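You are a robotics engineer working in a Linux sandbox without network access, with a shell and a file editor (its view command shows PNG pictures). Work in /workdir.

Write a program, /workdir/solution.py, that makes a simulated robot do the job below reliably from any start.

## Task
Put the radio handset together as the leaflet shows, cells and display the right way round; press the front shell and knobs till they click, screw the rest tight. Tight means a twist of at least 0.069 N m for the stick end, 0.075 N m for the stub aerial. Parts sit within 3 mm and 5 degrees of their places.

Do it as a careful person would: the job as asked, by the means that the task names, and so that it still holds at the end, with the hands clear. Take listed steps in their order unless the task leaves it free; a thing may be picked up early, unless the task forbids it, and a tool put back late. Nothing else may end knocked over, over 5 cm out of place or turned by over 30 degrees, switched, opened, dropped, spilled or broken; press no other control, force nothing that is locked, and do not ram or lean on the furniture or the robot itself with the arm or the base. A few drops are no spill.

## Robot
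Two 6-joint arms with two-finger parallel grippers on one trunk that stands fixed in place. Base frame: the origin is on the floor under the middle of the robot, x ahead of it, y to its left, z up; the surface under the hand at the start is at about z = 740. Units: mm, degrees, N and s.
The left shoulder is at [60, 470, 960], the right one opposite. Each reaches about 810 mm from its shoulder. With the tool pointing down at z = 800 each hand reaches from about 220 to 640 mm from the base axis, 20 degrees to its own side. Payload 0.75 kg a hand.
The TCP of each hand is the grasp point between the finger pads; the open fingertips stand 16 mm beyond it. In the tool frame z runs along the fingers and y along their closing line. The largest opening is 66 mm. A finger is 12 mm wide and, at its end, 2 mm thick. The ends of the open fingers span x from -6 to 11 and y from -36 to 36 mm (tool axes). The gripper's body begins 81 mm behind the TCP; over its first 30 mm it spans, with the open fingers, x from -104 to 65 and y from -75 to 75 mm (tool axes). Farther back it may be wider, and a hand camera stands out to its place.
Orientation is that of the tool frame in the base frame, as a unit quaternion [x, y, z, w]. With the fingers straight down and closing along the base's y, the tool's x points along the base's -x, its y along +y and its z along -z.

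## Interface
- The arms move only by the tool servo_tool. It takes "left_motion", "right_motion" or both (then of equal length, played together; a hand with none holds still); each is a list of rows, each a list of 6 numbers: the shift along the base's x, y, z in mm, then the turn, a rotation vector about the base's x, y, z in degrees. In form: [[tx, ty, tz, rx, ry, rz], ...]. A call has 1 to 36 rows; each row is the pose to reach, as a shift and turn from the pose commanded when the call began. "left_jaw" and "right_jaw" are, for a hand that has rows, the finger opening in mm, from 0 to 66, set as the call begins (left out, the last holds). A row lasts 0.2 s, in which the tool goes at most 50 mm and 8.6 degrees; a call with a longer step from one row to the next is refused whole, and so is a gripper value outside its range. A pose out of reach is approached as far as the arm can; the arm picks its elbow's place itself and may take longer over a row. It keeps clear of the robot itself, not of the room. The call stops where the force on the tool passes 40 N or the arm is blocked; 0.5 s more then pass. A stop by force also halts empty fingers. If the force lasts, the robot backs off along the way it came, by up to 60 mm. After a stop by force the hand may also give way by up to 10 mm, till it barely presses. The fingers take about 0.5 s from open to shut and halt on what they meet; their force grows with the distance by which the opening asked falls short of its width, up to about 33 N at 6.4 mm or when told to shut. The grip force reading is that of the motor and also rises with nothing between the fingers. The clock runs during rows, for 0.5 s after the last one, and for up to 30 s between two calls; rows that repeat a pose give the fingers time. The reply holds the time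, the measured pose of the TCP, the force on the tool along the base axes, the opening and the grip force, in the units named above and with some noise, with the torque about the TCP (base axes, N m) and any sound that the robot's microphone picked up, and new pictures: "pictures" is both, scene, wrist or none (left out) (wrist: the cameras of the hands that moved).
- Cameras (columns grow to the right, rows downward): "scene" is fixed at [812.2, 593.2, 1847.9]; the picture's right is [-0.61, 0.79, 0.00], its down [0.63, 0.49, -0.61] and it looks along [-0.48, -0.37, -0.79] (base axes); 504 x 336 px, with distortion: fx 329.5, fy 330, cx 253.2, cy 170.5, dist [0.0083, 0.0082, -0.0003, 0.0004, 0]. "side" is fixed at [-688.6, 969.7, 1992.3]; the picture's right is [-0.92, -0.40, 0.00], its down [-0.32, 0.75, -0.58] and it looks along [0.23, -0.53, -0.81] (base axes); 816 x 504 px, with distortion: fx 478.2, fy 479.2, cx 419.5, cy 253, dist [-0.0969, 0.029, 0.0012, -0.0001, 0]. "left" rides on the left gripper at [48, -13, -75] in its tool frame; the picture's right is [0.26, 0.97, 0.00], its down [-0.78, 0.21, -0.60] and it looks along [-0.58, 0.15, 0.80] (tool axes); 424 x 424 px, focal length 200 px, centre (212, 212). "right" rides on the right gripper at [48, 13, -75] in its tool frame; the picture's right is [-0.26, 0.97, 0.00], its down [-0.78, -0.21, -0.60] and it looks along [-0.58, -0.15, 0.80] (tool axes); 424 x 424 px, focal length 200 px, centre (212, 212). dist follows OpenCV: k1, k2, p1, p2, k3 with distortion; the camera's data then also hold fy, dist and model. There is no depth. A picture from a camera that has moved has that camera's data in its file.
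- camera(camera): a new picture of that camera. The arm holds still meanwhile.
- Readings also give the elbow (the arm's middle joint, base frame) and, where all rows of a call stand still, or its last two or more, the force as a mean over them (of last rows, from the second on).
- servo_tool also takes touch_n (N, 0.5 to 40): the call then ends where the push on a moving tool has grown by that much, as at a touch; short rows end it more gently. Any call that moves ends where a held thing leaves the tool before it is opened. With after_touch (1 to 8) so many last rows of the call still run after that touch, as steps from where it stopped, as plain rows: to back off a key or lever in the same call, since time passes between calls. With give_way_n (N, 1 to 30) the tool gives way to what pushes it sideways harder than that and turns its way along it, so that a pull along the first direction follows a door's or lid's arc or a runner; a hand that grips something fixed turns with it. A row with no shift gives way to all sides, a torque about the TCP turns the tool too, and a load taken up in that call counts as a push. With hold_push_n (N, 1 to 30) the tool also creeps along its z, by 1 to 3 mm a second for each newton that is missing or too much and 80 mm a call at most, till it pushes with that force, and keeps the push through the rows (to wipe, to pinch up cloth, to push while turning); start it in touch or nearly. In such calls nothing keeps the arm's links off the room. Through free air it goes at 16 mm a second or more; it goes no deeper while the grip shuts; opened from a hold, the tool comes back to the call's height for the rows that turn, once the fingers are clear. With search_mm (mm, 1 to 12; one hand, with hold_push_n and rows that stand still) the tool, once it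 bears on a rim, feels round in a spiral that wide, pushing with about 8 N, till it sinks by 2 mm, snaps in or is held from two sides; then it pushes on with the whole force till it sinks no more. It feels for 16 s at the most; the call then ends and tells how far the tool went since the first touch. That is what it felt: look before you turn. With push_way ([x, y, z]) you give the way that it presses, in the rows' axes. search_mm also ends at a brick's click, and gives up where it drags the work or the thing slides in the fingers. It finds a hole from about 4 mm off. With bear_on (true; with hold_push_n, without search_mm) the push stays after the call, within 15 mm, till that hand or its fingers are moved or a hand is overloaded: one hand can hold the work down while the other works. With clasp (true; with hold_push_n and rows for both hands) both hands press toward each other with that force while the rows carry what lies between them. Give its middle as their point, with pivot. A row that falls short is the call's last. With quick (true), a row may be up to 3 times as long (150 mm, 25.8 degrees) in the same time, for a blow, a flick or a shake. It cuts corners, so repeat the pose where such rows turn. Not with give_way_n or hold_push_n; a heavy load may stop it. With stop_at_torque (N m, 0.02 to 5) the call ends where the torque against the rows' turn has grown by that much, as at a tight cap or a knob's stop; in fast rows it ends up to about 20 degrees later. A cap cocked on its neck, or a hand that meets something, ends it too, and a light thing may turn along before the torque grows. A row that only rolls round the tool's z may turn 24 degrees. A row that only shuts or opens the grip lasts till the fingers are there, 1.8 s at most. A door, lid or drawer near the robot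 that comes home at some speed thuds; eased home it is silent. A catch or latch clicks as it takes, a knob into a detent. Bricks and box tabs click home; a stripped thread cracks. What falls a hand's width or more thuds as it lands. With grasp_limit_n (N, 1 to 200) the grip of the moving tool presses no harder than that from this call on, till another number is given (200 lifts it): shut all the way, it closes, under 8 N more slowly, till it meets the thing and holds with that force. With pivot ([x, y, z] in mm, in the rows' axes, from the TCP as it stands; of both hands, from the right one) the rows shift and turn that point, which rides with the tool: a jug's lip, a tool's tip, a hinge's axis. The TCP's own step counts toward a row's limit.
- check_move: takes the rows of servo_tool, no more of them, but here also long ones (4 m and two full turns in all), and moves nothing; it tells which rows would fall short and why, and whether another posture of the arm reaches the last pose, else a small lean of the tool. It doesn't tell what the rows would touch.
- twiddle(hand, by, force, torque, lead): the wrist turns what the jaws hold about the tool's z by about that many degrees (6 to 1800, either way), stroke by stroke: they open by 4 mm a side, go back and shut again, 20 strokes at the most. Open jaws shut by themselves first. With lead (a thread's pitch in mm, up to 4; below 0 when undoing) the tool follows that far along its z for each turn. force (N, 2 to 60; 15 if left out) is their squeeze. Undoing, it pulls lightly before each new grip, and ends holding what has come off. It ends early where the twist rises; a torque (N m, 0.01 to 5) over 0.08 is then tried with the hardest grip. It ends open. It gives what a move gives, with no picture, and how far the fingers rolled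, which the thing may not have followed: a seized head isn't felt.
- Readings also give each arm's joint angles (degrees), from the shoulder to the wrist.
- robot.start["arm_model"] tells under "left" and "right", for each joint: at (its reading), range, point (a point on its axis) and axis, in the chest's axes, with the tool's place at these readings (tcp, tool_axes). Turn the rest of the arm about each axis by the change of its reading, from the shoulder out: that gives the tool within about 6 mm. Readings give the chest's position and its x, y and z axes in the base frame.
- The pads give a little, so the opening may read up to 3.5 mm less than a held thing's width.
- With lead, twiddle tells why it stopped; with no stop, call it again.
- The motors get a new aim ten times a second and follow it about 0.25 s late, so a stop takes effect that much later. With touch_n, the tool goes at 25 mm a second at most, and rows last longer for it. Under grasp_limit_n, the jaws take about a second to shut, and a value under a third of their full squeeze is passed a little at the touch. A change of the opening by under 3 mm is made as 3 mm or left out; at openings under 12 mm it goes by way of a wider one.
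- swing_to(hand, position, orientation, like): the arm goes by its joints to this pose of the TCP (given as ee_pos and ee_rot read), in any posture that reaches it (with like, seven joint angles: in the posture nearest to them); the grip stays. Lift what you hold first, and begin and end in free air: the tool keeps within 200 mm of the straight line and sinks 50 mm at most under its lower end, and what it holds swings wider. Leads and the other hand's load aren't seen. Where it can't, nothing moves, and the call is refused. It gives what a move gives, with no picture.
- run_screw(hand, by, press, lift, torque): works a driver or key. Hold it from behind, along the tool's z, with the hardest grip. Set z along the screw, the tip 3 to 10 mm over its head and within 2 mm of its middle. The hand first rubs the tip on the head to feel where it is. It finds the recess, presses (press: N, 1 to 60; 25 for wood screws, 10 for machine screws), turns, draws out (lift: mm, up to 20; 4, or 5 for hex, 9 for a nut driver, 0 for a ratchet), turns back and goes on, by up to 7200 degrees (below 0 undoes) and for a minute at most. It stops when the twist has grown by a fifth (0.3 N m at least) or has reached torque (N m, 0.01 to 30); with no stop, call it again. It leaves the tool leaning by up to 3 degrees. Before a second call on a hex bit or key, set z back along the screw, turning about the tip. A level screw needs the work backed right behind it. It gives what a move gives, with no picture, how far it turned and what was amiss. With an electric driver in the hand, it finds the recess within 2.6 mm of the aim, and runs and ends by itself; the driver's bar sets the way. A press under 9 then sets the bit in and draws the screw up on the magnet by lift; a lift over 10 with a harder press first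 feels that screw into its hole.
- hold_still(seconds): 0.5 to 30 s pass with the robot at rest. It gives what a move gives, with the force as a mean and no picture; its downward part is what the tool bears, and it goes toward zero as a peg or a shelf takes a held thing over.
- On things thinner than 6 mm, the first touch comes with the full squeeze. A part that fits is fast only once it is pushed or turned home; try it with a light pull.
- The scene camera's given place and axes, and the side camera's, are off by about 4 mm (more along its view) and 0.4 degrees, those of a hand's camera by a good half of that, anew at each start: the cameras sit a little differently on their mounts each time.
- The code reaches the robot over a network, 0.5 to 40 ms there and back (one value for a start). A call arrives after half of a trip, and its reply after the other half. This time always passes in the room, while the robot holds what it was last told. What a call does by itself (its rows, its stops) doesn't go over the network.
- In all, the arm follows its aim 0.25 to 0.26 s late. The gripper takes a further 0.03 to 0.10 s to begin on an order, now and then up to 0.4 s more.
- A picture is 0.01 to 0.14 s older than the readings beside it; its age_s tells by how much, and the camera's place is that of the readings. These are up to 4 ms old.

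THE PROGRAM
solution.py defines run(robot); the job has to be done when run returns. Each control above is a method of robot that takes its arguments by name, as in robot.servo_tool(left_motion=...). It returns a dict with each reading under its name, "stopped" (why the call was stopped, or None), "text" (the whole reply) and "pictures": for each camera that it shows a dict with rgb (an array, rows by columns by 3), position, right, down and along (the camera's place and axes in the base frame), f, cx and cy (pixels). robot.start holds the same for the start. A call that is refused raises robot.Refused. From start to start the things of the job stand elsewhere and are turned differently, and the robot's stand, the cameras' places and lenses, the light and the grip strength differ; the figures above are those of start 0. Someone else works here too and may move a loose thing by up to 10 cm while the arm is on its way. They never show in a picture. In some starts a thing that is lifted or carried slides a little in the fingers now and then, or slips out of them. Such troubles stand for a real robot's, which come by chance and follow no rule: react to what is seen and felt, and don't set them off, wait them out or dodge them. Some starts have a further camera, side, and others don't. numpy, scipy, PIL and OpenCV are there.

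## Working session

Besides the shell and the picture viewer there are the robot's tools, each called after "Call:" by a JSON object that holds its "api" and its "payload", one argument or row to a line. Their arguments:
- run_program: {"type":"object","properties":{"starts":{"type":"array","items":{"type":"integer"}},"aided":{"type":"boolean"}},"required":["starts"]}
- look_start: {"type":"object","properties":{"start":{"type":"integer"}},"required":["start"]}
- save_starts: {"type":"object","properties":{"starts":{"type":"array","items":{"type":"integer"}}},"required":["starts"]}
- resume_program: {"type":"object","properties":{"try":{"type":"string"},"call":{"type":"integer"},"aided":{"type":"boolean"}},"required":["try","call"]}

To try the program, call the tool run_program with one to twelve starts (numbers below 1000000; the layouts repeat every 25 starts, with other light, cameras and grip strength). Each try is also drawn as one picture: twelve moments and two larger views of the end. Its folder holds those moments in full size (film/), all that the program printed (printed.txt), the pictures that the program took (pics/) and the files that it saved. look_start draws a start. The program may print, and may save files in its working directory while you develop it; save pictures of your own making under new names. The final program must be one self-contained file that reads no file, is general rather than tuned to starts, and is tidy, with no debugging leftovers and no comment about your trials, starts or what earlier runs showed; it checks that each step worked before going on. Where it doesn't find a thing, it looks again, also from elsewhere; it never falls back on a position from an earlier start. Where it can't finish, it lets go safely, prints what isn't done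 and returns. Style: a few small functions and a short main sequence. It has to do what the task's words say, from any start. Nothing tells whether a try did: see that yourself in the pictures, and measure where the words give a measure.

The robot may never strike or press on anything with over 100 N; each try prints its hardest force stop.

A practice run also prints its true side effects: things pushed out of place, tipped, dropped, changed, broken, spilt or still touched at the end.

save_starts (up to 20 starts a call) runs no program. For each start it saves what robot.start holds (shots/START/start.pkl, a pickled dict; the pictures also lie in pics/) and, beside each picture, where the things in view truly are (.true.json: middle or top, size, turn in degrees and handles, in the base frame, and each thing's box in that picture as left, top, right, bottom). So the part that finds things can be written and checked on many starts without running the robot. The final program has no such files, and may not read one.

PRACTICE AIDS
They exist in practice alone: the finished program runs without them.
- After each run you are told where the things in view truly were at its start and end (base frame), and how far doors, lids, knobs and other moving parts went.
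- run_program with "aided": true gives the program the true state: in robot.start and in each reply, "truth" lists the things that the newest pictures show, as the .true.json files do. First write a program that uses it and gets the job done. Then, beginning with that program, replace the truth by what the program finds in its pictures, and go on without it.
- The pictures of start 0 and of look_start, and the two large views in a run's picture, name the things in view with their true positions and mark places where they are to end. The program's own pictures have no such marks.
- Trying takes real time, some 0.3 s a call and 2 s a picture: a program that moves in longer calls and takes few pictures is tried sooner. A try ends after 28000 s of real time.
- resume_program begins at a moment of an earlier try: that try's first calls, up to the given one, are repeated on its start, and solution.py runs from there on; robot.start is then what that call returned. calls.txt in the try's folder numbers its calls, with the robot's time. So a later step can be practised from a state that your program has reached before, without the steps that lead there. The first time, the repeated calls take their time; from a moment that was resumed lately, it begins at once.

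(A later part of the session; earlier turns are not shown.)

```bash
cd /workdir && ls && wc -l src/*.py tools/*.py && cat src/a_geometry.py src/b_models.py
```

```text
pics
runs
shots
solution.py
src
start0
tools
v
   188 src/a_geometry.py
   143 src/b_models.py
   153 src/c_vision.py
    40 src/d_calibration.py
   135 src/e_arm.py
   176 src/f_finding.py
   119 src/g_bench.py
   159 src/h_planning.py
   132 src/i_watching.py
   175 src/j_handling.py
    64 tools/ba.py
     2 tools/both.py
     9 tools/build.py
    68 tools/cal0.py
    50 tools/colstat.py
    25 tools/cover.py
    20 tools/det.py
   116 tools/dev.py
    28 tools/dry.py
    47 tools/fingerfit.py
    28 tools/fitk.py
    18 tools/fitk2.py
    18 tools/fitk3.py
    11 tools/gauge.py
    85 tools/harness.py
    26 tools/hooks.py
    10 tools/ins.py
    27 tools/lagdata.py
    95 tools/lib.py
     8 tools/lst.py
    12 tools/mont.py
    30 tools/ortho.py
    46 tools/partfit.py
    13 tools/plot.py
    35 tools/rig.py
    20 tools/rp.py
    49 tools/shellfit.py
    11 tools/show.py
    13 tools/stat.py
    10 tools/stat2.py
     2 tools/sub.py
     4 tools/sv.py
    21 tools/sweep.py
    15 tools/sweep2.py
    14 tools/t1.py
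    19 tools/t2.py
     8 tools/t3.py
    44 tools/t4.py
     9 tools/t5.py
    12 tools/t6.py
    11 tools/t7.py
    29 tools/t8.py
    17 tools/t9.py
     7 tools/up.py
  2626 total
"""Assembles the radio handset with two soft arms and their hand cameras.

Lengths are in mm, angles in degrees, and a pose is a 4 x 4 matrix in the base frame.
"""
import collections
import itertools

import cv2
import numpy as np
from scipy.spatial import ConvexHull
from scipy.spatial.transform import Rotation

TABLE_TOP, MAT_TOP = 740.0, 754.0
X, Y, Z = np.eye(3)


# ---------------------------------------------------------------- geometry

def pose(position=(0, 0, 0), turn=(0, 0, 0)):
    """A pose from a position and a rotation vector; either may be a stack."""
    position, turn = np.broadcast_arrays(np.asarray(position, float), np.asarray(turn, float))
    out = np.zeros(turn.shape[:-1] + (4, 4))
    rotations = Rotation.from_rotvec(np.radians(turn.reshape(-1, 3))).as_matrix()
    out[..., :3, :3] = rotations.reshape(turn.shape[:-1] + (3, 3))
    out[..., :3, 3], out[..., 3, 3] = position, 1
    return out


def about(axis, angle):
    return pose(turn=np.multiply.outer(angle, axis))


def apply(frame, points):
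    return points @ np.swapaxes(frame[..., :3, :3], -1, -2) + frame[..., None, :3, 3]


def nudged(frame, step):
    """The frame shifted along the base axes and turned about its own origin."""
    step = np.asarray(step, float)
    out = pose(turn=step[..., 3:]) @ frame
    out[..., :3, 3] = frame[..., :3, 3] + step[..., :3]
    return out


def shifted(frame, shift):
    return pose(shift) @ frame


def raised(frame, height):
    return shifted(frame, np.multiply.outer(height, Z))


def step_between(start, end):
    """The inverse of nudged."""
    turn = end[..., :3, :3] @ np.swapaxes(start[..., :3, :3], -1, -2)
    vector = np.degrees(Rotation.from_matrix(turn.reshape(-1, 3, 3)).as_rotvec())
    return np.concatenate([end[..., :3, 3] - start[..., :3, 3], vector.reshape(turn.shape[:-1])], -1)


def norm(vectors):
    return np.linalg.norm(vectors, axis=-1)


def unit(vectors):
    return vectors / (norm(vectors)[..., None] + 1e-12)


def dot(a, b):
    return np.einsum('...i,...i->...', a, b)


inv = np.linalg.inv


def box(colour, size, heights, at=(0, 0)):
    corners = itertools.product((-size[0] / 2, size[0] / 2), (-size[1] / 2, size[1] / 2), heights)
    return colour, np.array(list(corners)) + (*at, 0)


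def rod(colour, width, heights, at=(0, 0), sides=16):
    """An upright cylinder, or a cone where width is given for each height."""
    angles = np.arange(sides) * 2 * np.pi / sides
    radii = np.broadcast_to(width, len(heights)) / (1 + np.cos(np.pi / sides))
    return colour, np.array([(at[0] + r * np.cos(a), at[1] + r * np.sin(a), z)
                             for r, z in zip(radii, heights) for a in angles])


def spread_over(hull, spacing):
    """Evenly spread points on a hull's faces, with their normals."""
    a, b, c = np.swapaxes(hull.points[hull.simplices], 0, 1)
    count = int(hull.area / spacing ** 2) + 1
    faces = np.searchsorted(np.cumsum(norm(np.cross(b - a, c - a))), (np.arange(count) + 0.5) / count * 2 * hull.area)
    u, v = np.sort(np.outer((0.7549, 0.5698), np.arange(count) + 1) % 1, axis=0)[..., None]
    return zip(a[faces] * u + b[faces] * (v - u) + c[faces] * (1 - v), hull.equations[faces, :3])


class Shape:
    """Convex solids, each with a colour, with points along their edges and patches on their faces."""

    def __init__(self, solids, spacing=2.0):
        self.solids, self.spacing = solids, spacing
        self.corners = np.vstack([corners for _, corners in solids])
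        self.radius = norm(self.corners).max()
        planes, samples, patches = [], [], []
        for colour, corners in solids:
            hull = ConvexHull(corners)
            planes.append(np.unique(hull.equations.round(4), axis=0))
            patches += [(*patch, colour) for patch in spread_over(hull, 2 * spacing)]
            for face, neighbours in enumerate(hull.neighbors):
                for k, other in enumerate(neighbours):
                    normals = hull.equations[[face, other], :3]
                    if other > face and dot(*normals) < 0.9999:
                        a, b = corners[np.delete(hull.simplices[face], k)]
                        count = max(1, round(norm(b - a) / spacing))
                        samples += [(a + (b - a) * (i + 0.5) / count, (b - a) / count, normals,
                                     corners.mean(0), colour) for i in range(count)]
        self.points, self.tangents, self.normals, self.middles, self.colours = map(np.array, zip(*samples))
        self.sharp = dot(self.normals[:, 0], self.normals[:, 1]) < 0.8
        self.first_plane = np.cumsum([0] + [len(p) for p in planes[:-1]])
        self.planes = np.vstack(planes).T.astype(np.float32)
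        points, normals, colours = map(np.array, zip(*patches))
        bare = self.distance(points + 0.1 * normals) > 0
        self.patches = points[bare], normals[bare], colours[bare]

    def heights(self, points):
        return points.astype(np.float32) @ self.planes[:3] + self.planes[3]

    def distance(self, points):
        """How far each point lies outside the shape; never more than the true distance."""
        return np.maximum.reduceat(self.heights(points), self.first_plane, -1).min(-1)

    def hides(self, eye, points, margin=-0.25):
        """Whether the shape, grown by the margin, stands between the eye and each point."""
        start, end = self.heights(eye) - margin, self.heights(points) - margin
        with np.errstate(all='ignore'):
            crossing = start / (start - end)
        enters = np.maximum.reduceat(np.where(start > 0, np.where(end > 0, 2, crossing), 0), self.first_plane, -1)
        leaves = np.minimum.reduceat(np.where(end > 0, crossing, 1), self.first_plane, -1)
        return (enters < leaves).any(-1)


# ---------------------------------------------------------------- kinematics

UPPER_ARM, UPPER_ARM_BEND, FOREARM, HAND = 305.84, 11.23, 300.05, 199.8


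def shoulder(side):
    """side is 1 for the right arm and -1 for the left."""
    return np.array([60.0, -470.0 * side, 960.0])


def forward(side, joints):
    waist, lift, elbow, twist, wrist, roll = np.moveaxis(joints, -1, 0)
    links = [(Z * side, waist, 0), (Y, lift + UPPER_ARM_BEND, UPPER_ARM), (Y, elbow - UPPER_ARM_BEND, FOREARM),
             (Z * side, twist, 0), (Y, wrist, HAND), (Z * side, roll, 0)]
    frame = pose(shoulder(side))
    for axis, angle, length in links:
        frame = frame @ about(axis, angle)
        frame[..., :3, 3] += frame[..., :3, 2] * length
    return frame


def inverse(side, tool):
    """Joint angles for a tool pose; out of reach, the elbow comes out straight."""
    reach = tool[..., :3, 3] - tool[..., :3, 2] * HAND - shoulder(side)
    span = norm(reach)

    def corner(near, far):
        return np.degrees(np.arccos(np.clip((near ** 2 + span ** 2 - far ** 2) / (2 * near * span), -1, 1)))

    waist = np.degrees(np.arctan2(reach[..., 1], reach[..., 0]))
    slope = np.degrees(np.arccos(reach[..., 2] / span))
    lift, forearm = slope - corner(UPPER_ARM, FOREARM) - UPPER_ARM_BEND, slope + corner(FOREARM, UPPER_ARM)
    rest = about(Y, -forearm) @ about(Z, -waist) @ tool
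    twist, roll = np.arctan2(rest[..., 1, 2], rest[..., 0, 2]), np.arctan2(rest[..., 2, 1], -rest[..., 2, 0])
    wrist = np.degrees(np.arccos(np.clip(rest[..., 2, 2], -1, 1)))
    return np.stack([side * waist, lift, forearm - lift, side * np.degrees(twist), wrist, side * np.degrees(roll)], -1)


def jacobian(side, joints):
    return step_between(forward(side, joints), forward(side, joints + np.eye(6) * 0.01)).T / 0.01


def camera_mount(side):
    mount = pose((47.7, 12.65 * side, -75))
    return mount @ about(Z, -90 + 14.85 * side) @ about(X, 36.67) @ about(Z, 180)


# ---------------------------------------------------------------- models

# Each colour is one or two boxes in the space of tones: brightness, red over green, green over blue.
COLOURS = dict(any=[((0, 9), (-9, 9), (-9, 9))],
               mat=[((4.2, 5.6), (-0.24, -0.08), (0.08, 0.22))],
               wood=[((4.4, 5.6), (0.12, 0.26), (0.2, 0.36)), ((5.35, 9), (0, 0.2), (0.2, 0.32))],
               black=[((0, 4.2), (-0.1, 0.15), (-0.04, 0.2)), ((0, 4.6), (-0.03, 0.07), (-0.05, 0.08))],
               grey=[((0, 9), (-0.04, 0.07), (-0.05, 0.08))],
               white=[((4.7, 9), (-0.03, 0.1), (-0.04, 0.13))],
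               screen=[((4.8, 9), (-0.07, 0.01), (0.08, 0.22))],
               red=[((0, 9), (0.5, 2), (0, 0.33))],
               orange=[((4.6, 9), (0.33, 0.7), (0.22, 0.48))],
               yellow=[((0, 9), (0.05, 0.35), (0.47, 2))],
               green=[((0, 9), (-1, -0.15), (0.33, 0.62))],
               teal=[((0, 4.45), (-1, -0.02), (0, 0.22)), ((0, 5.3), (-1, -0.27), (-0.01, 0.1))],
               sky=[((4.7, 9), (-0.33, -0.17), (-0.16, -0.05))],
               blue=[((0, 5.2), (-1, -0.12), (-1, -0.2))],
               purple=[((0, 9), (0.08, 0.45), (-1, -0.15))],
               lilac=[((0, 9), (-0.02, 0.12), (-0.14, 0.08))])
COLOUR_RANGES = np.array([(boxes[0], boxes[-1]) for boxes in COLOURS.values()], np.float32)
(ANY, GREEN_MAT, WOOD, BLACK, GREY, WHITE, SCREEN, RED, ORANGE, YELLOW, GREEN, TEAL, SKY, BLUE, PURPLE,
 LILAC) = range(len(COLOURS))
SIGNS = (1, -1)
ROUND = 24


def loft(colour, *levels):
    """A solid through rectangles, each given by its x range, y range and height."""
    return colour, np.array([(x, y, z) for xs, ys, z in levels for x in xs for y in ys])


FINGER = Shape([loft(BLACK, ((-1.6, 8.3), (0, 1.8), 15.8), ((-16, 16.4), (3.9, 19.8), -25)),
                loft(BLACK, ((-16, 16.4), (3.9, 19.8), -25), ((-26, 23), (6, 27), -50)),
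                loft(BLACK, ((8, 22), (3, 24), -38), ((8, 29), (2, 24), -48), ((-26, 29), (1, 24), -81))], 3)
FINGERTIP, PAD_MIDDLE, WIDE_OPEN = 15.8, 3.3, 66
GRIPPER_BODY = Shape([box(BLACK, (64, 156), (-120, -78)), box(BLACK, (44, 56), (-110, -70), (48, 0)),
                      box(BLACK, (80, 60), (-135, -89), (-68, 0)), box(BLACK, (80, 90), (-230, -120))], 5)


def finger_poses(tool, opening):
    return [tool @ np.diag([1, sign, 1, 1]) @ pose((0, opening / 2, 0)) for sign in SIGNS]


def frame_walls(size, wall, heights, at=(0, 0), colour=GREY):
    """Four walls round an opening of the given size."""
    return [box(colour, np.where(axis, wall, np.add(size, 2 * wall)), heights, at + sign * axis * np.add(size, wall) / 2)
            for axis in np.eye(2) for sign in SIGNS]


FLOOR = 4.0
POCKETS = [((15.2, 15.2), 14, (54, sign * y)) for sign in SIGNS for y in (22, 50, 74)] + \
          [((51.2, 51.2), 12, (8, sign * 52)) for sign in SIGNS] + \
          [((25.2, 33.2), 11, (22, 0)), ((29.2, 41.2), 13, (-14, 0))]
SHELL_SOLIDS = (
    [box(GREY, (138, 178), (0, FLOOR))] + frame_walls((134, 174), 3, (0, 12))
    + [wall for size, top, at in POCKETS for wall in frame_walls(size, 2, (FLOOR, top), at)]
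    + [box(GREY, (9.5, 1.6), (FLOOR, 18), (-45, y)) for y in (-81, -13, 13, 81)]
    + [box(GREY, (2.2, 6), (FLOOR, 15), (x, y)) for x in (-34, -56) for y in (-71, -23, 23, 71)]
    + [box(GREY, (3.5, 4), (FLOOR, 19), (x, sign * y)) for sign in SIGNS
       for x, y in ((65, 35), (-65, 8), (18, 85), (-30, 85))]
    + [box(ANY, (3.2, 12.2), (FLOOR, 4.3), (-45, y)) for y in (-59, -35, 35, 59)]
    + [box(ANY, (12.2, 3.2), (FLOOR, 4.3), (-45, y)) for y in (-59, 35)]
    + [box(GREY, (24.5, 17.5), (0, 12), (82.3, 0)), rod(ANY, 9.2, (12, 27.3), (86, 0), 6),
       rod(ANY, (6, 6, 3.6), (27.3, 34, 35.2), (86, 0), 12)])
NEST = [box(GREY, (5.3, 28), (0, 6), (a * 73.5, b * 49)) for a in SIGNS for b in SIGNS] + \
       [box(GREY, (108, 5.3), (0, 6), (0, sign * 93.5)) for sign in SIGNS]
PINS = [rod(GREY, 4.5, (0, 8), at, 6) for at in [(-115, 28), (-115, -28), (-100, -240), (-100, -287), (35, -290)]
        + list(itertools.product((-84, -106), (149, 197, 245, 293)))]
MAT_SIZE, TABLE_EDGE = np.array([300, 650]), -200
MAT = Shape([box(GREEN_MAT, MAT_SIZE - 9.4, (-0.05, 0))], 6)
MAT_WITH_SHELL = Shape(MAT.solids + NEST + SHELL_SOLIDS, 5)
UPRIGHT, UPSIDE_DOWN = np.eye(4), about(X, 180)
ON_SIDE = [about(Y, 90) @ about(Z, turn) for turn in (0, 90, 180, 270)]


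def by_sides(point, along_x, along_y):
    """A hold: the ways to pinch a point, each with the turn that brings y onto the closing line, and the width."""
    return [(point, 90 * k * Z, width) for k, width in enumerate((along_y, along_x) * 2) if width]


def by_round(height, width):
    return [(height * Z, turn * Z, width) for turn in np.arange(ROUND) * 360 / ROUND]


def by_ends(length):
    return [(length / 2 * Z, 90 * sign * X, length) for sign in SIGNS]


class Kind:
    """A kind of part.

    Its first solid is its body. repeats tells how often a full turn about z brings it onto itself, and rests how it
    can lie. Its first hold is the one by which it goes into its seat.
    """

    def __init__(self, name, solids, repeats, rests, holds, spacing=2.0):
        self.name, self.repeats, self.rests, self.holds = name, repeats, np.array(rests), holds
        self.shape = Shape(solids, spacing)
        self.colour, corners = solids[0]
        self.middle, self.size = corners.mean(0), np.ptp(corners, axis=0)
        self.body = Shape([solid for solid in solids if solid[0] == self.colour], 1.5 * spacing)
        self.body.sharp[:] = False


def toggle(name, colour):
    solids = [box(colour, (13.5, 13.5), (0, 26.3)), rod(ANY, 6.2, (26.3, 33)),
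              rod(colour, (3, 4.9, 2.5), (33, 45.8, 47.3), sides=8)]
    return Kind(name + ' toggle', solids, 4, [UPRIGHT, ON_SIDE[0]], [by_sides(20 * Z, 14, 14), by_ends(47)])


def gimbal(name, colour):
    solids = [box(colour, (49, 49), (0, 24.6)), rod(ANY, 39.7, (24.6, 27), sides=20), rod(GREY, 26.7, (26, 27.2)),
              rod(ANY, 6.6, (27, 42), sides=8), rod(ANY, (3.6, 3.6, 2), (42, 48.5, 49.5), sides=8)]
    return Kind(name + ' gimbal', solids, 4, [UPRIGHT, ON_SIDE[0]], [by_sides(19 * Z, 50, 50), by_round(38, 7)], 3)


BACK = Kind('back shell', SHELL_SOLIDS, 1, [UPRIGHT],
            [by_sides((-68.5, y, z), 3, None) for z in (10, 11, 12, 13) for y in (35, 47, 56)], 3)
RADIO = Kind('radio module', [box(PURPLE, (23.4, 31.6), (0, 17)), box(LILAC, (17.5, 22.3), (17, 19.2))],
             2, [UPRIGHT, UPSIDE_DOWN] + ON_SIDE[:2], [by_sides(z * Z, 24, 32) for z in (14, 9)] + [by_ends(19)])
CELL = Kind('cell', [rod(SKY, 18, (0, 53)), rod(RED, 18, (53, 65))], ROUND, [ON_SIDE[0], UPRIGHT],
            [by_round(32.5, 18)], 3)
DISPLAY = Kind('display', [box(BLACK, (27.4, 39.2), (0, 26.8)), box(SCREEN, (17.4, 34.2), (26, 27.1), (2.9, 0)),
                           box(ORANGE, (4.6, 34.6), (26, 27.1), (-10.5, 0))],
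               1, [UPRIGHT, UPSIDE_DOWN] + ON_SIDE, [by_sides(z * Z, 28, 40) for z in (19, 13)] + [by_ends(27)], 3)
TOGGLES = [toggle('red', RED), toggle('yellow', YELLOW), toggle('green', GREEN), toggle('white', WHITE)]
POT = Kind('potentiometer', [box(TEAL, (13.5, 13.5), (0, 20.4)), box(ANY, (13.5, 13.5), (20.4, 26.1)),
                             box(WHITE, (12.5, 12.5), (26, 26.3)), rod(ANY, 7.5, (26.3, 32.2), sides=12),
                             rod(ANY, (4.9, 4.9, 2.5), (32, 38.3, 39.3), sides=8)],
           4, [UPRIGHT, ON_SIDE[0]], [by_sides(20 * Z, 14, 14), by_ends(39)])
GIMBALS = [gimbal('red', RED), gimbal('blue', BLUE)]
PLATE = 24.0
FRONT = Kind('front shell', [box(WHITE, (140, 180), (0, PLATE)), box(ANY, (22, 11.5), (PLATE, 38.3), (18, 0)),
                             box(ANY, (25, 36.5), (PLATE - 1, PLATE + 0.1), (-14, 0))]
             + [rod(ANY, width, (PLATE - 1, PLATE + 0.1), (x, sign * y), sides) for sign in SIGNS
                for width, x, y, sides in ((42, 8, 52, 24), (9, 54, 22, 8), (9, 54, 50, 8), (9, 54, 74, 8))],
             1, [UPRIGHT], [by_sides((18, 0, z), 22, 12) for z in (31, 34)], 4)
KNOB = Kind('knob', [rod(BLACK, 15.6, (0, 14)), rod(WHITE, 11.3, (13, 14.3))],
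            ROUND, [UPRIGHT, UPSIDE_DOWN, ON_SIDE[0]], [by_round(8, 16), by_ends(14)])
STICK_END = Kind('stick end', [rod(YELLOW, 13.4, (0, 17.6)), rod(ANY, 4.5, (-0.1, 1), sides=8)],
                 ROUND, [UPRIGHT, UPSIDE_DOWN, ON_SIDE[0]], [by_round(9.5, 14), by_ends(18)], 1.5)
AERIAL = Kind('aerial', [rod(BLACK, (11.6, 8.3, 5), (18, 79.6, 81.2)), rod(BLACK, 14.4, (0, 18))],
              ROUND, [UPRIGHT, ON_SIDE[0] @ about(Y, 2)], [by_round(13, 15), by_round(35, 11)], 3)
```

```bash
cd /workdir && cat src/e_arm.py src/j_handling.py
```

```text
# ---------------------------------------------------------------- arms

ROWS_PER_CALL, LONGEST_SPAN = 36, 590
STIFFNESS = np.array([0.75, 4.6, 5.0, 0.17, 0.65, 0.17])  # N m per degree
STILL = np.array([0.02, 0.02, 0.025, 0.06, 0.06, 0.15])


class Mishap(Exception):
    """A step did not go as planned."""


class Arm:
    """One arm. Its joints trail their aims by a lag that depends on the way they last moved."""

    def __init__(self, robot, name):
        self.robot, self.name, self.side = robot, name, 1 if name == 'right' else -1
        self.errors, self.white_balance = np.zeros(18), np.ones(3, np.float32)
        self.lag_rising = np.array([-0.18, 0.25, -0.1, -0.1, -0.3, -0.25])
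        self.lag_falling = np.array([0.15, 2.55, 0.7, 0.17, 0.22, 0.15])
        self.read(robot.start)
        self.aim = self.joints

    def read(self, reply):
        """Takes over a reply's readings; the tool's position refines the rounded joint angles."""
        joints = np.delete(reply[self.name + '_joint angles'], 2).astype(float)
        slopes = jacobian(self.side, joints)[:3]
        miss = reply[self.name + '_ee_pos'] - forward(self.side, joints)[:3, 3]
        self.joints = joints + slopes.T @ np.linalg.solve(slopes @ slopes.T + 20 * np.eye(3), miss)
        self.opening = reply[self.name + '_gripper_width']
        self.reply = reply

    def base(self, errors):
        return pose(shoulder(self.side) + errors[..., 12:15], errors[..., 15:]) @ pose(-shoulder(self.side))

    def true_pose(self, joints, errors=None):
        errors = self.errors if errors is None else errors
        return self.base(errors) @ forward(self.side, joints + errors[..., :6])

    def mount(self, errors=None):
        return nudged(camera_mount(self.side), (self.errors if errors is None else errors)[..., 6:12])

    @property
    def tool(self):
        return self.true_pose(self.joints)

    def joints_for(self, tool):
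        return inverse(self.side, inv(self.base(self.errors)) @ tool) - self.errors[:6]

    def strain(self, tools):
        """A cost for each tool pose that grows toward the limits of the joints, and is infinite beyond."""
        waist, lift, elbow, twist, wrist, roll = np.moveaxis(self.joints_for(tools), -1, 0)
        margins = np.stack([100 - abs(waist), (69.5 - lift) * 2, lift + 45, elbow - 20, 140 - elbow, (125 - abs(twist)) / 2,
                            wrist - 14, 123 - wrist, (168 - abs(roll)) / 2])
        return np.where(margins.min(0) < 0, np.inf, (np.maximum(0, 1 - margins / 15) ** 2).sum(0))

    def within_reach(self, tool):
        """The pose, drawn toward the shoulder if it lies too far out."""
        wrist = tool[:3, 3] - tool[:3, 2] * HAND - shoulder(self.side)
        excess = norm(wrist[:2]) - np.sqrt(LONGEST_SPAN ** 2 - wrist[2] ** 2)
        return shifted(tool, -max(0, excess) * unit(wrist * (1, 1, 0)))

    def send(self, aims, opening=None, **options):
        """Plays joint aims as rows, with more rows between those that lie too far apart."""
        aims = np.vstack([self.aim, aims])
        poses = forward(self.side, aims)
        steps = step_between(poses[:-1], poses[1:])
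        counts = np.maximum(norm(steps[:, :3]) / 40, norm(steps[:, 3:]) / 7).astype(int) + 1
        aims = np.vstack([np.linspace(a, b, n + 1)[1:] for a, b, n in zip(aims, aims[1:], counts)])
        if opening is not None:
            options[self.name + '_jaw'] = float(opening)
        for chunk in np.array_split(aims, (len(aims) - 1) // ROWS_PER_CALL + 1):
            rows = step_between(forward(self.side, self.aim), forward(self.side, chunk))
            self.read(self.robot.servo_tool(**{self.name + '_motion': rows.tolist()}, **options))
            self.aim = self.joints if self.reply['stopped'] else chunk[-1]
            if self.reply['stopped']:
                raise Mishap(self.reply['stopped'])

    def follow(self, path, learn=0.2, **options):
        """Leads the joints along a path, taking up their play first and at each reversal."""
        path = np.vstack([self.joints, path])
        idle = np.ptp(path, axis=0) < STILL
        path[:, idle] = self.joints[idle]
        radii = norm((forward(self.side, path)[:, :3, 3] - shoulder(self.side))[:, :2])
        lag, way, aims = self.joints - self.aim, np.zeros(6), []
        for start, end, radius in zip(path, path[1:], radii[1:]):
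            way = np.where(abs(end - start) * len(path) > STILL, np.sign(end - start), way)
            sag = np.array([0, radius / 450 - 1, 0, 0, 0, 0])
            lag = np.select([way > 0, way < 0], [self.lag_rising + 0.6 * sag, self.lag_falling + 1.9 * sag], lag)
            aims += [end - lag] if aims else [start - lag, end - lag]
        self.send(aims + aims[-1:], **options)
        miss = np.clip(self.joints - path[-1], -1, 1) * learn
        self.lag_rising += miss * (way > 0)
        self.lag_falling += miss * (way < 0)

    def line(self, start, end, pace):
        """The joint angles along a straight line, pace mm apart."""
        step = step_between(start, end)
        count = int(max(norm(step[:3]), 5 * norm(step[3:])) / pace) + 1
        return self.joints_for(nudged(start, np.linspace(0 * step, step, count + 1)[1:]))

    def move(self, target, pace=15, **options):
        self.follow(self.line(self.tool, target, pace), **options)

    def bear_down(self, target, force):
        """Aims past the target by as much as each joint gives under a vertical force, so that the push is straight."""
        joints = self.joints_for(target)
        way = -jacobian(self.side, joints)[2] * np.degrees(1) / 1000
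        lag = np.where(way > 0.05, self.lag_rising, (self.lag_rising + self.lag_falling) / 2)
        aim = joints - lag + way * force / STIFFNESS
        self.send(np.linspace(self.aim, aim, 4)[[1, 2, 3, 3, 3]])

    def miss(self, target):
        return norm(step_between(self.tool @ pose(Z * FINGERTIP), target @ pose(Z * FINGERTIP)) * (1, 1, 0.5, 1, 1, 1))

    def settle(self, target, tolerance, **options):
        for _ in range(6):
            if self.miss(target) < tolerance:
                break
            self.move(target, **options)

    def swing(self, target):
        """Goes through free air by the joints; this also sets the aim anew."""
        self.aim = self.joints_for(target) - (0, 1, 0.4, 0, 0, 0)
        aim = forward(self.side, self.aim)
        self.read(self.robot.swing_to(hand=self.name, position=aim[:3, 3].tolist(),
                                      orientation=Rotation.from_matrix(aim[:3, :3]).as_quat().tolist(),
                                      like=np.insert(self.aim, 2, 0).tolist()))

    def grip(self, opening):
        self.send([self.aim] * 4, opening)

    def look(self, shade=0):
        return View(self, self.robot.camera(camera=self.name)['pictures'][self.name]['rgb'], shade)


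# ---------------------------------------------------------------- handling parts

IN_HAND = np.array([1.5, 0.5, 0.8, 0.5, 3, 0.5])


def pinch_point(tool):
    return apply(tool, np.array([[PAD_MIDDLE, 0, FINGERTIP - 4]]))[0]


def load_points(part, held):
    return apply(held, np.vstack([part.kind.shape.corners, part.kind.shape.patches[0][::4]]))


def backed_off(tool, distance):
    """The tool moved upward in the plane of its pads."""
    return shifted(tool, distance * unit(Z - tool[2, 1] * tool[:3, 1]))


def hover_pose(arm, tool, relief):
    """The lowest pose over the given one from which the wide-open gripper is clear of everything."""
    poses = raised(tool, np.arange(30, 150, 10))
    gaps = relief.gap(apply(poses, np.vstack([finger_points(WIDE_OPEN), BODY_POINTS])), 3)
    return arm.within_reach(poses[np.argmax(gaps > 8)])


def same_place(kind, before, after):
    return norm(middle_of(kind, after) - middle_of(kind, before)) < 4 and norm(step_between(before, after)[3:]) < 10


def approach(bench, part):
    """Plans the part's next leg and hovers over it, until a look from there bears the plan out."""
    for _ in range(5):
        leg, before = plan(bench, part), part.frame
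        relief = Relief(bench)
        travel(bench, leg.arm, hover_pose(leg.arm, part.frame @ leg.grip, relief), relief, opening=WIDE_OPEN)
        joints = leg.arm.joints
        track(bench, part, leg.arm.look())
        part.frame = nearest_alike(part.kind, part.frame, before)
        if leg.arm.joints is joints and same_place(part.kind, before, part.frame):
            return leg
    raise Mishap('it does not stay in one place')


def check_grip(leg):
    if not leg.width - 4 < leg.arm.opening < leg.width + 1.5 or leg.arm.opening < 1:
        raise Mishap(f'the fingers are {leg.arm.opening} mm apart')


def lift(arm, height):
    """Rises in short steps until the arm has taken up the load, so that it cannot wedge it sideways."""
    start = arm.tool
    for _ in range(10):
        risen = arm.tool[2, 3] - start[2, 3]
        if risen > 5:
            return arm.move(backed_off(start, height), pace=5)
        arm.move(backed_off(start, risen + 7), pace=3, learn=0.2 if risen else 0)
    raise Mishap('it does not come up')


def pick(bench, part, leg):
    """Grips and lifts the part, and gives its pose in the tool's frame."""
    arm, tool = leg.arm, part.frame @ leg.grip
    top = apply(part.frame, part.kind.shape.corners)[:, 2].max()
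    above = backed_off(tool, np.clip(top - apply(tool, FINGERTIP * Z[None])[0, 2], 5, 15) + 5)
    arm.grip(leg.opening)
    arm.move(above)
    arm.settle(above, 1.8)
    arm.move(tool, pace=5)
    arm.settle(tool, 1.5)
    arm.grip(0)
    check_grip(leg)
    miss = step_between(leg.grip, inv(part.frame) @ arm.tool)[:3]
    held = inv(shifted(leg.grip, miss - leg.grip[:3, 1] * dot(miss, leg.grip[:3, 1])))
    lift(arm, 20)
    check_grip(leg)
    return held


def let_go(arm, opening, rise=35):
    """Opens the fingers and draws them up."""
    arm.grip(opening)
    arm.move(backed_off(arm.tool, 15), pace=5, learn=0)
    arm.move(arm.within_reach(raised(arm.tool, rise - 15)))


def put_down(bench, part, leg, held):
    """Sets the part down on a free spot, and looks how it has come to rest."""
    arm, tool = leg.arm, leg.target @ inv(held)
    travel(bench, arm, raised(tool, 15), Relief(bench, part), load_points(part, held))
    check_grip(leg)
    arm.move(raised(tool, -0.5), pace=3)
    part.frame = set_down(part.kind, levelled(part.kind, arm.tool @ held), bench.mat)
    let_go(arm, leg.opening)
    arm.move(hover_pose(arm, tool, Relief(bench)), opening=WIDE_OPEN)
    track(bench, part, arm.look())


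def track_handset(bench, view, others):
    """Updates the handset's pose from a close view."""
    front = next(part for part in bench.parts if part.kind is FRONT)
    seen = front if front.seated else bench.shell
    others = others + [(part.kind.shape, part.frame) for part in bench.parts if part.seated and part is not seen]
    shape = seen.kind.shape
    for steps in ((1, 0.4), (2.2, 1, 0.4)):
        frame = seen.frame
        for step in steps:
            frame = sharpest(view, shape, frame, slid_about(frame, view.tool[:3, 3], step), others)
        frames = fit([view], shape, frame[None], SLIDING, (3, 2, 2), others)[0]
        if quality([view], shape, frames, others)[0] > 0.7:
            return bench.shift_handset(frames[0] @ inv(seen.frame) @ bench.shell.frame)
    raise Mishap('the handset is not where it was')


def track_in_hand(part, view, held):
    """The part's pose in the tool's frame, from a view of it between the fingers."""
    lever = np.cross(view.tool[:3, :3].T, (view.tool @ held)[:3, 3] - pinch_point(view.tool)).T
    moves = np.block([[view.tool[:3, :3], lever], [np.zeros((3, 3)), view.tool[:3, :3]]]) * IN_HAND
    moves[:3, 3:] *= np.pi / 180
    prior = inv(moves @ moves.T)
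    frames = fit([view], part.kind.shape, (view.tool @ held)[None], prior, (8, 6, 4, 3, 2, 2))[0]
    return inv(view.tool) @ frames[0]


def insert(bench, part, leg, held):
    """Leads the held part into the mouth of its seat; gives the tool's pose with the part right home."""
    arm, seat = leg.arm, inv(bench.shell.frame) @ leg.target
    travel(bench, arm, raised(leg.target @ inv(held), part.entry + 12), Relief(bench, part), load_points(part, held))
    for _ in range(12):
        check_grip(leg)
        view = arm.look(shade=0.8)
        held = track_in_hand(part, view, held)
        track_handset(bench, view, [(part.kind.shape, view.tool @ held)])
        home = bench.shell.frame @ seat @ inv(held)
        arm.move(raised(home, part.entry + 2.5), pace=4)
        arm.settle(raised(home, part.entry + 2.5), 0.7)
        arm.move(raised(home, part.entry - 4.5), pace=2, learn=0)
        if arm.tool[2, 3] - home[2, 3] < part.entry - 2.5 or part.fixing == SCREW:
            return home, held
        arm.move(raised(home, part.entry + 8), pace=4, learn=0)
    raise Mishap('it does not go into its seat')


def seat(bench, part, leg, held):
    arm = leg.arm
    home, held = insert(bench, part, leg, held)
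    if part.fixing == SET:
        arm.move(raised(arm.tool, home[2, 3] - arm.tool[2, 3] - 2), pace=3, learn=0)
    else:
        explore(bench, part, arm, home)
    part.frame, part.seated = bench.shell.frame @ part.seat, True
    let_go(arm, leg.opening)
    arm.move(raised(arm.tool, 25), opening=WIDE_OPEN)
    track_handset(bench, arm.look(shade=0.4), [])


def install(bench, part):
    while not part.seated:
        leg = approach(bench, part)
        held = pick(bench, part, leg)
        if part is bench.shell:
            put_down(bench, part, leg, held)
            part.seated = True
        elif leg.final:
            seat(bench, part, leg, held)
        else:
            put_down(bench, part, leg, held)


def run(robot):
    bench = Bench(robot)
    views = survey(bench)
    get_bearings(bench, views)
    take_stock(bench, views)
    for part in [bench.shell] + bench.parts:
        install(bench, part)
```

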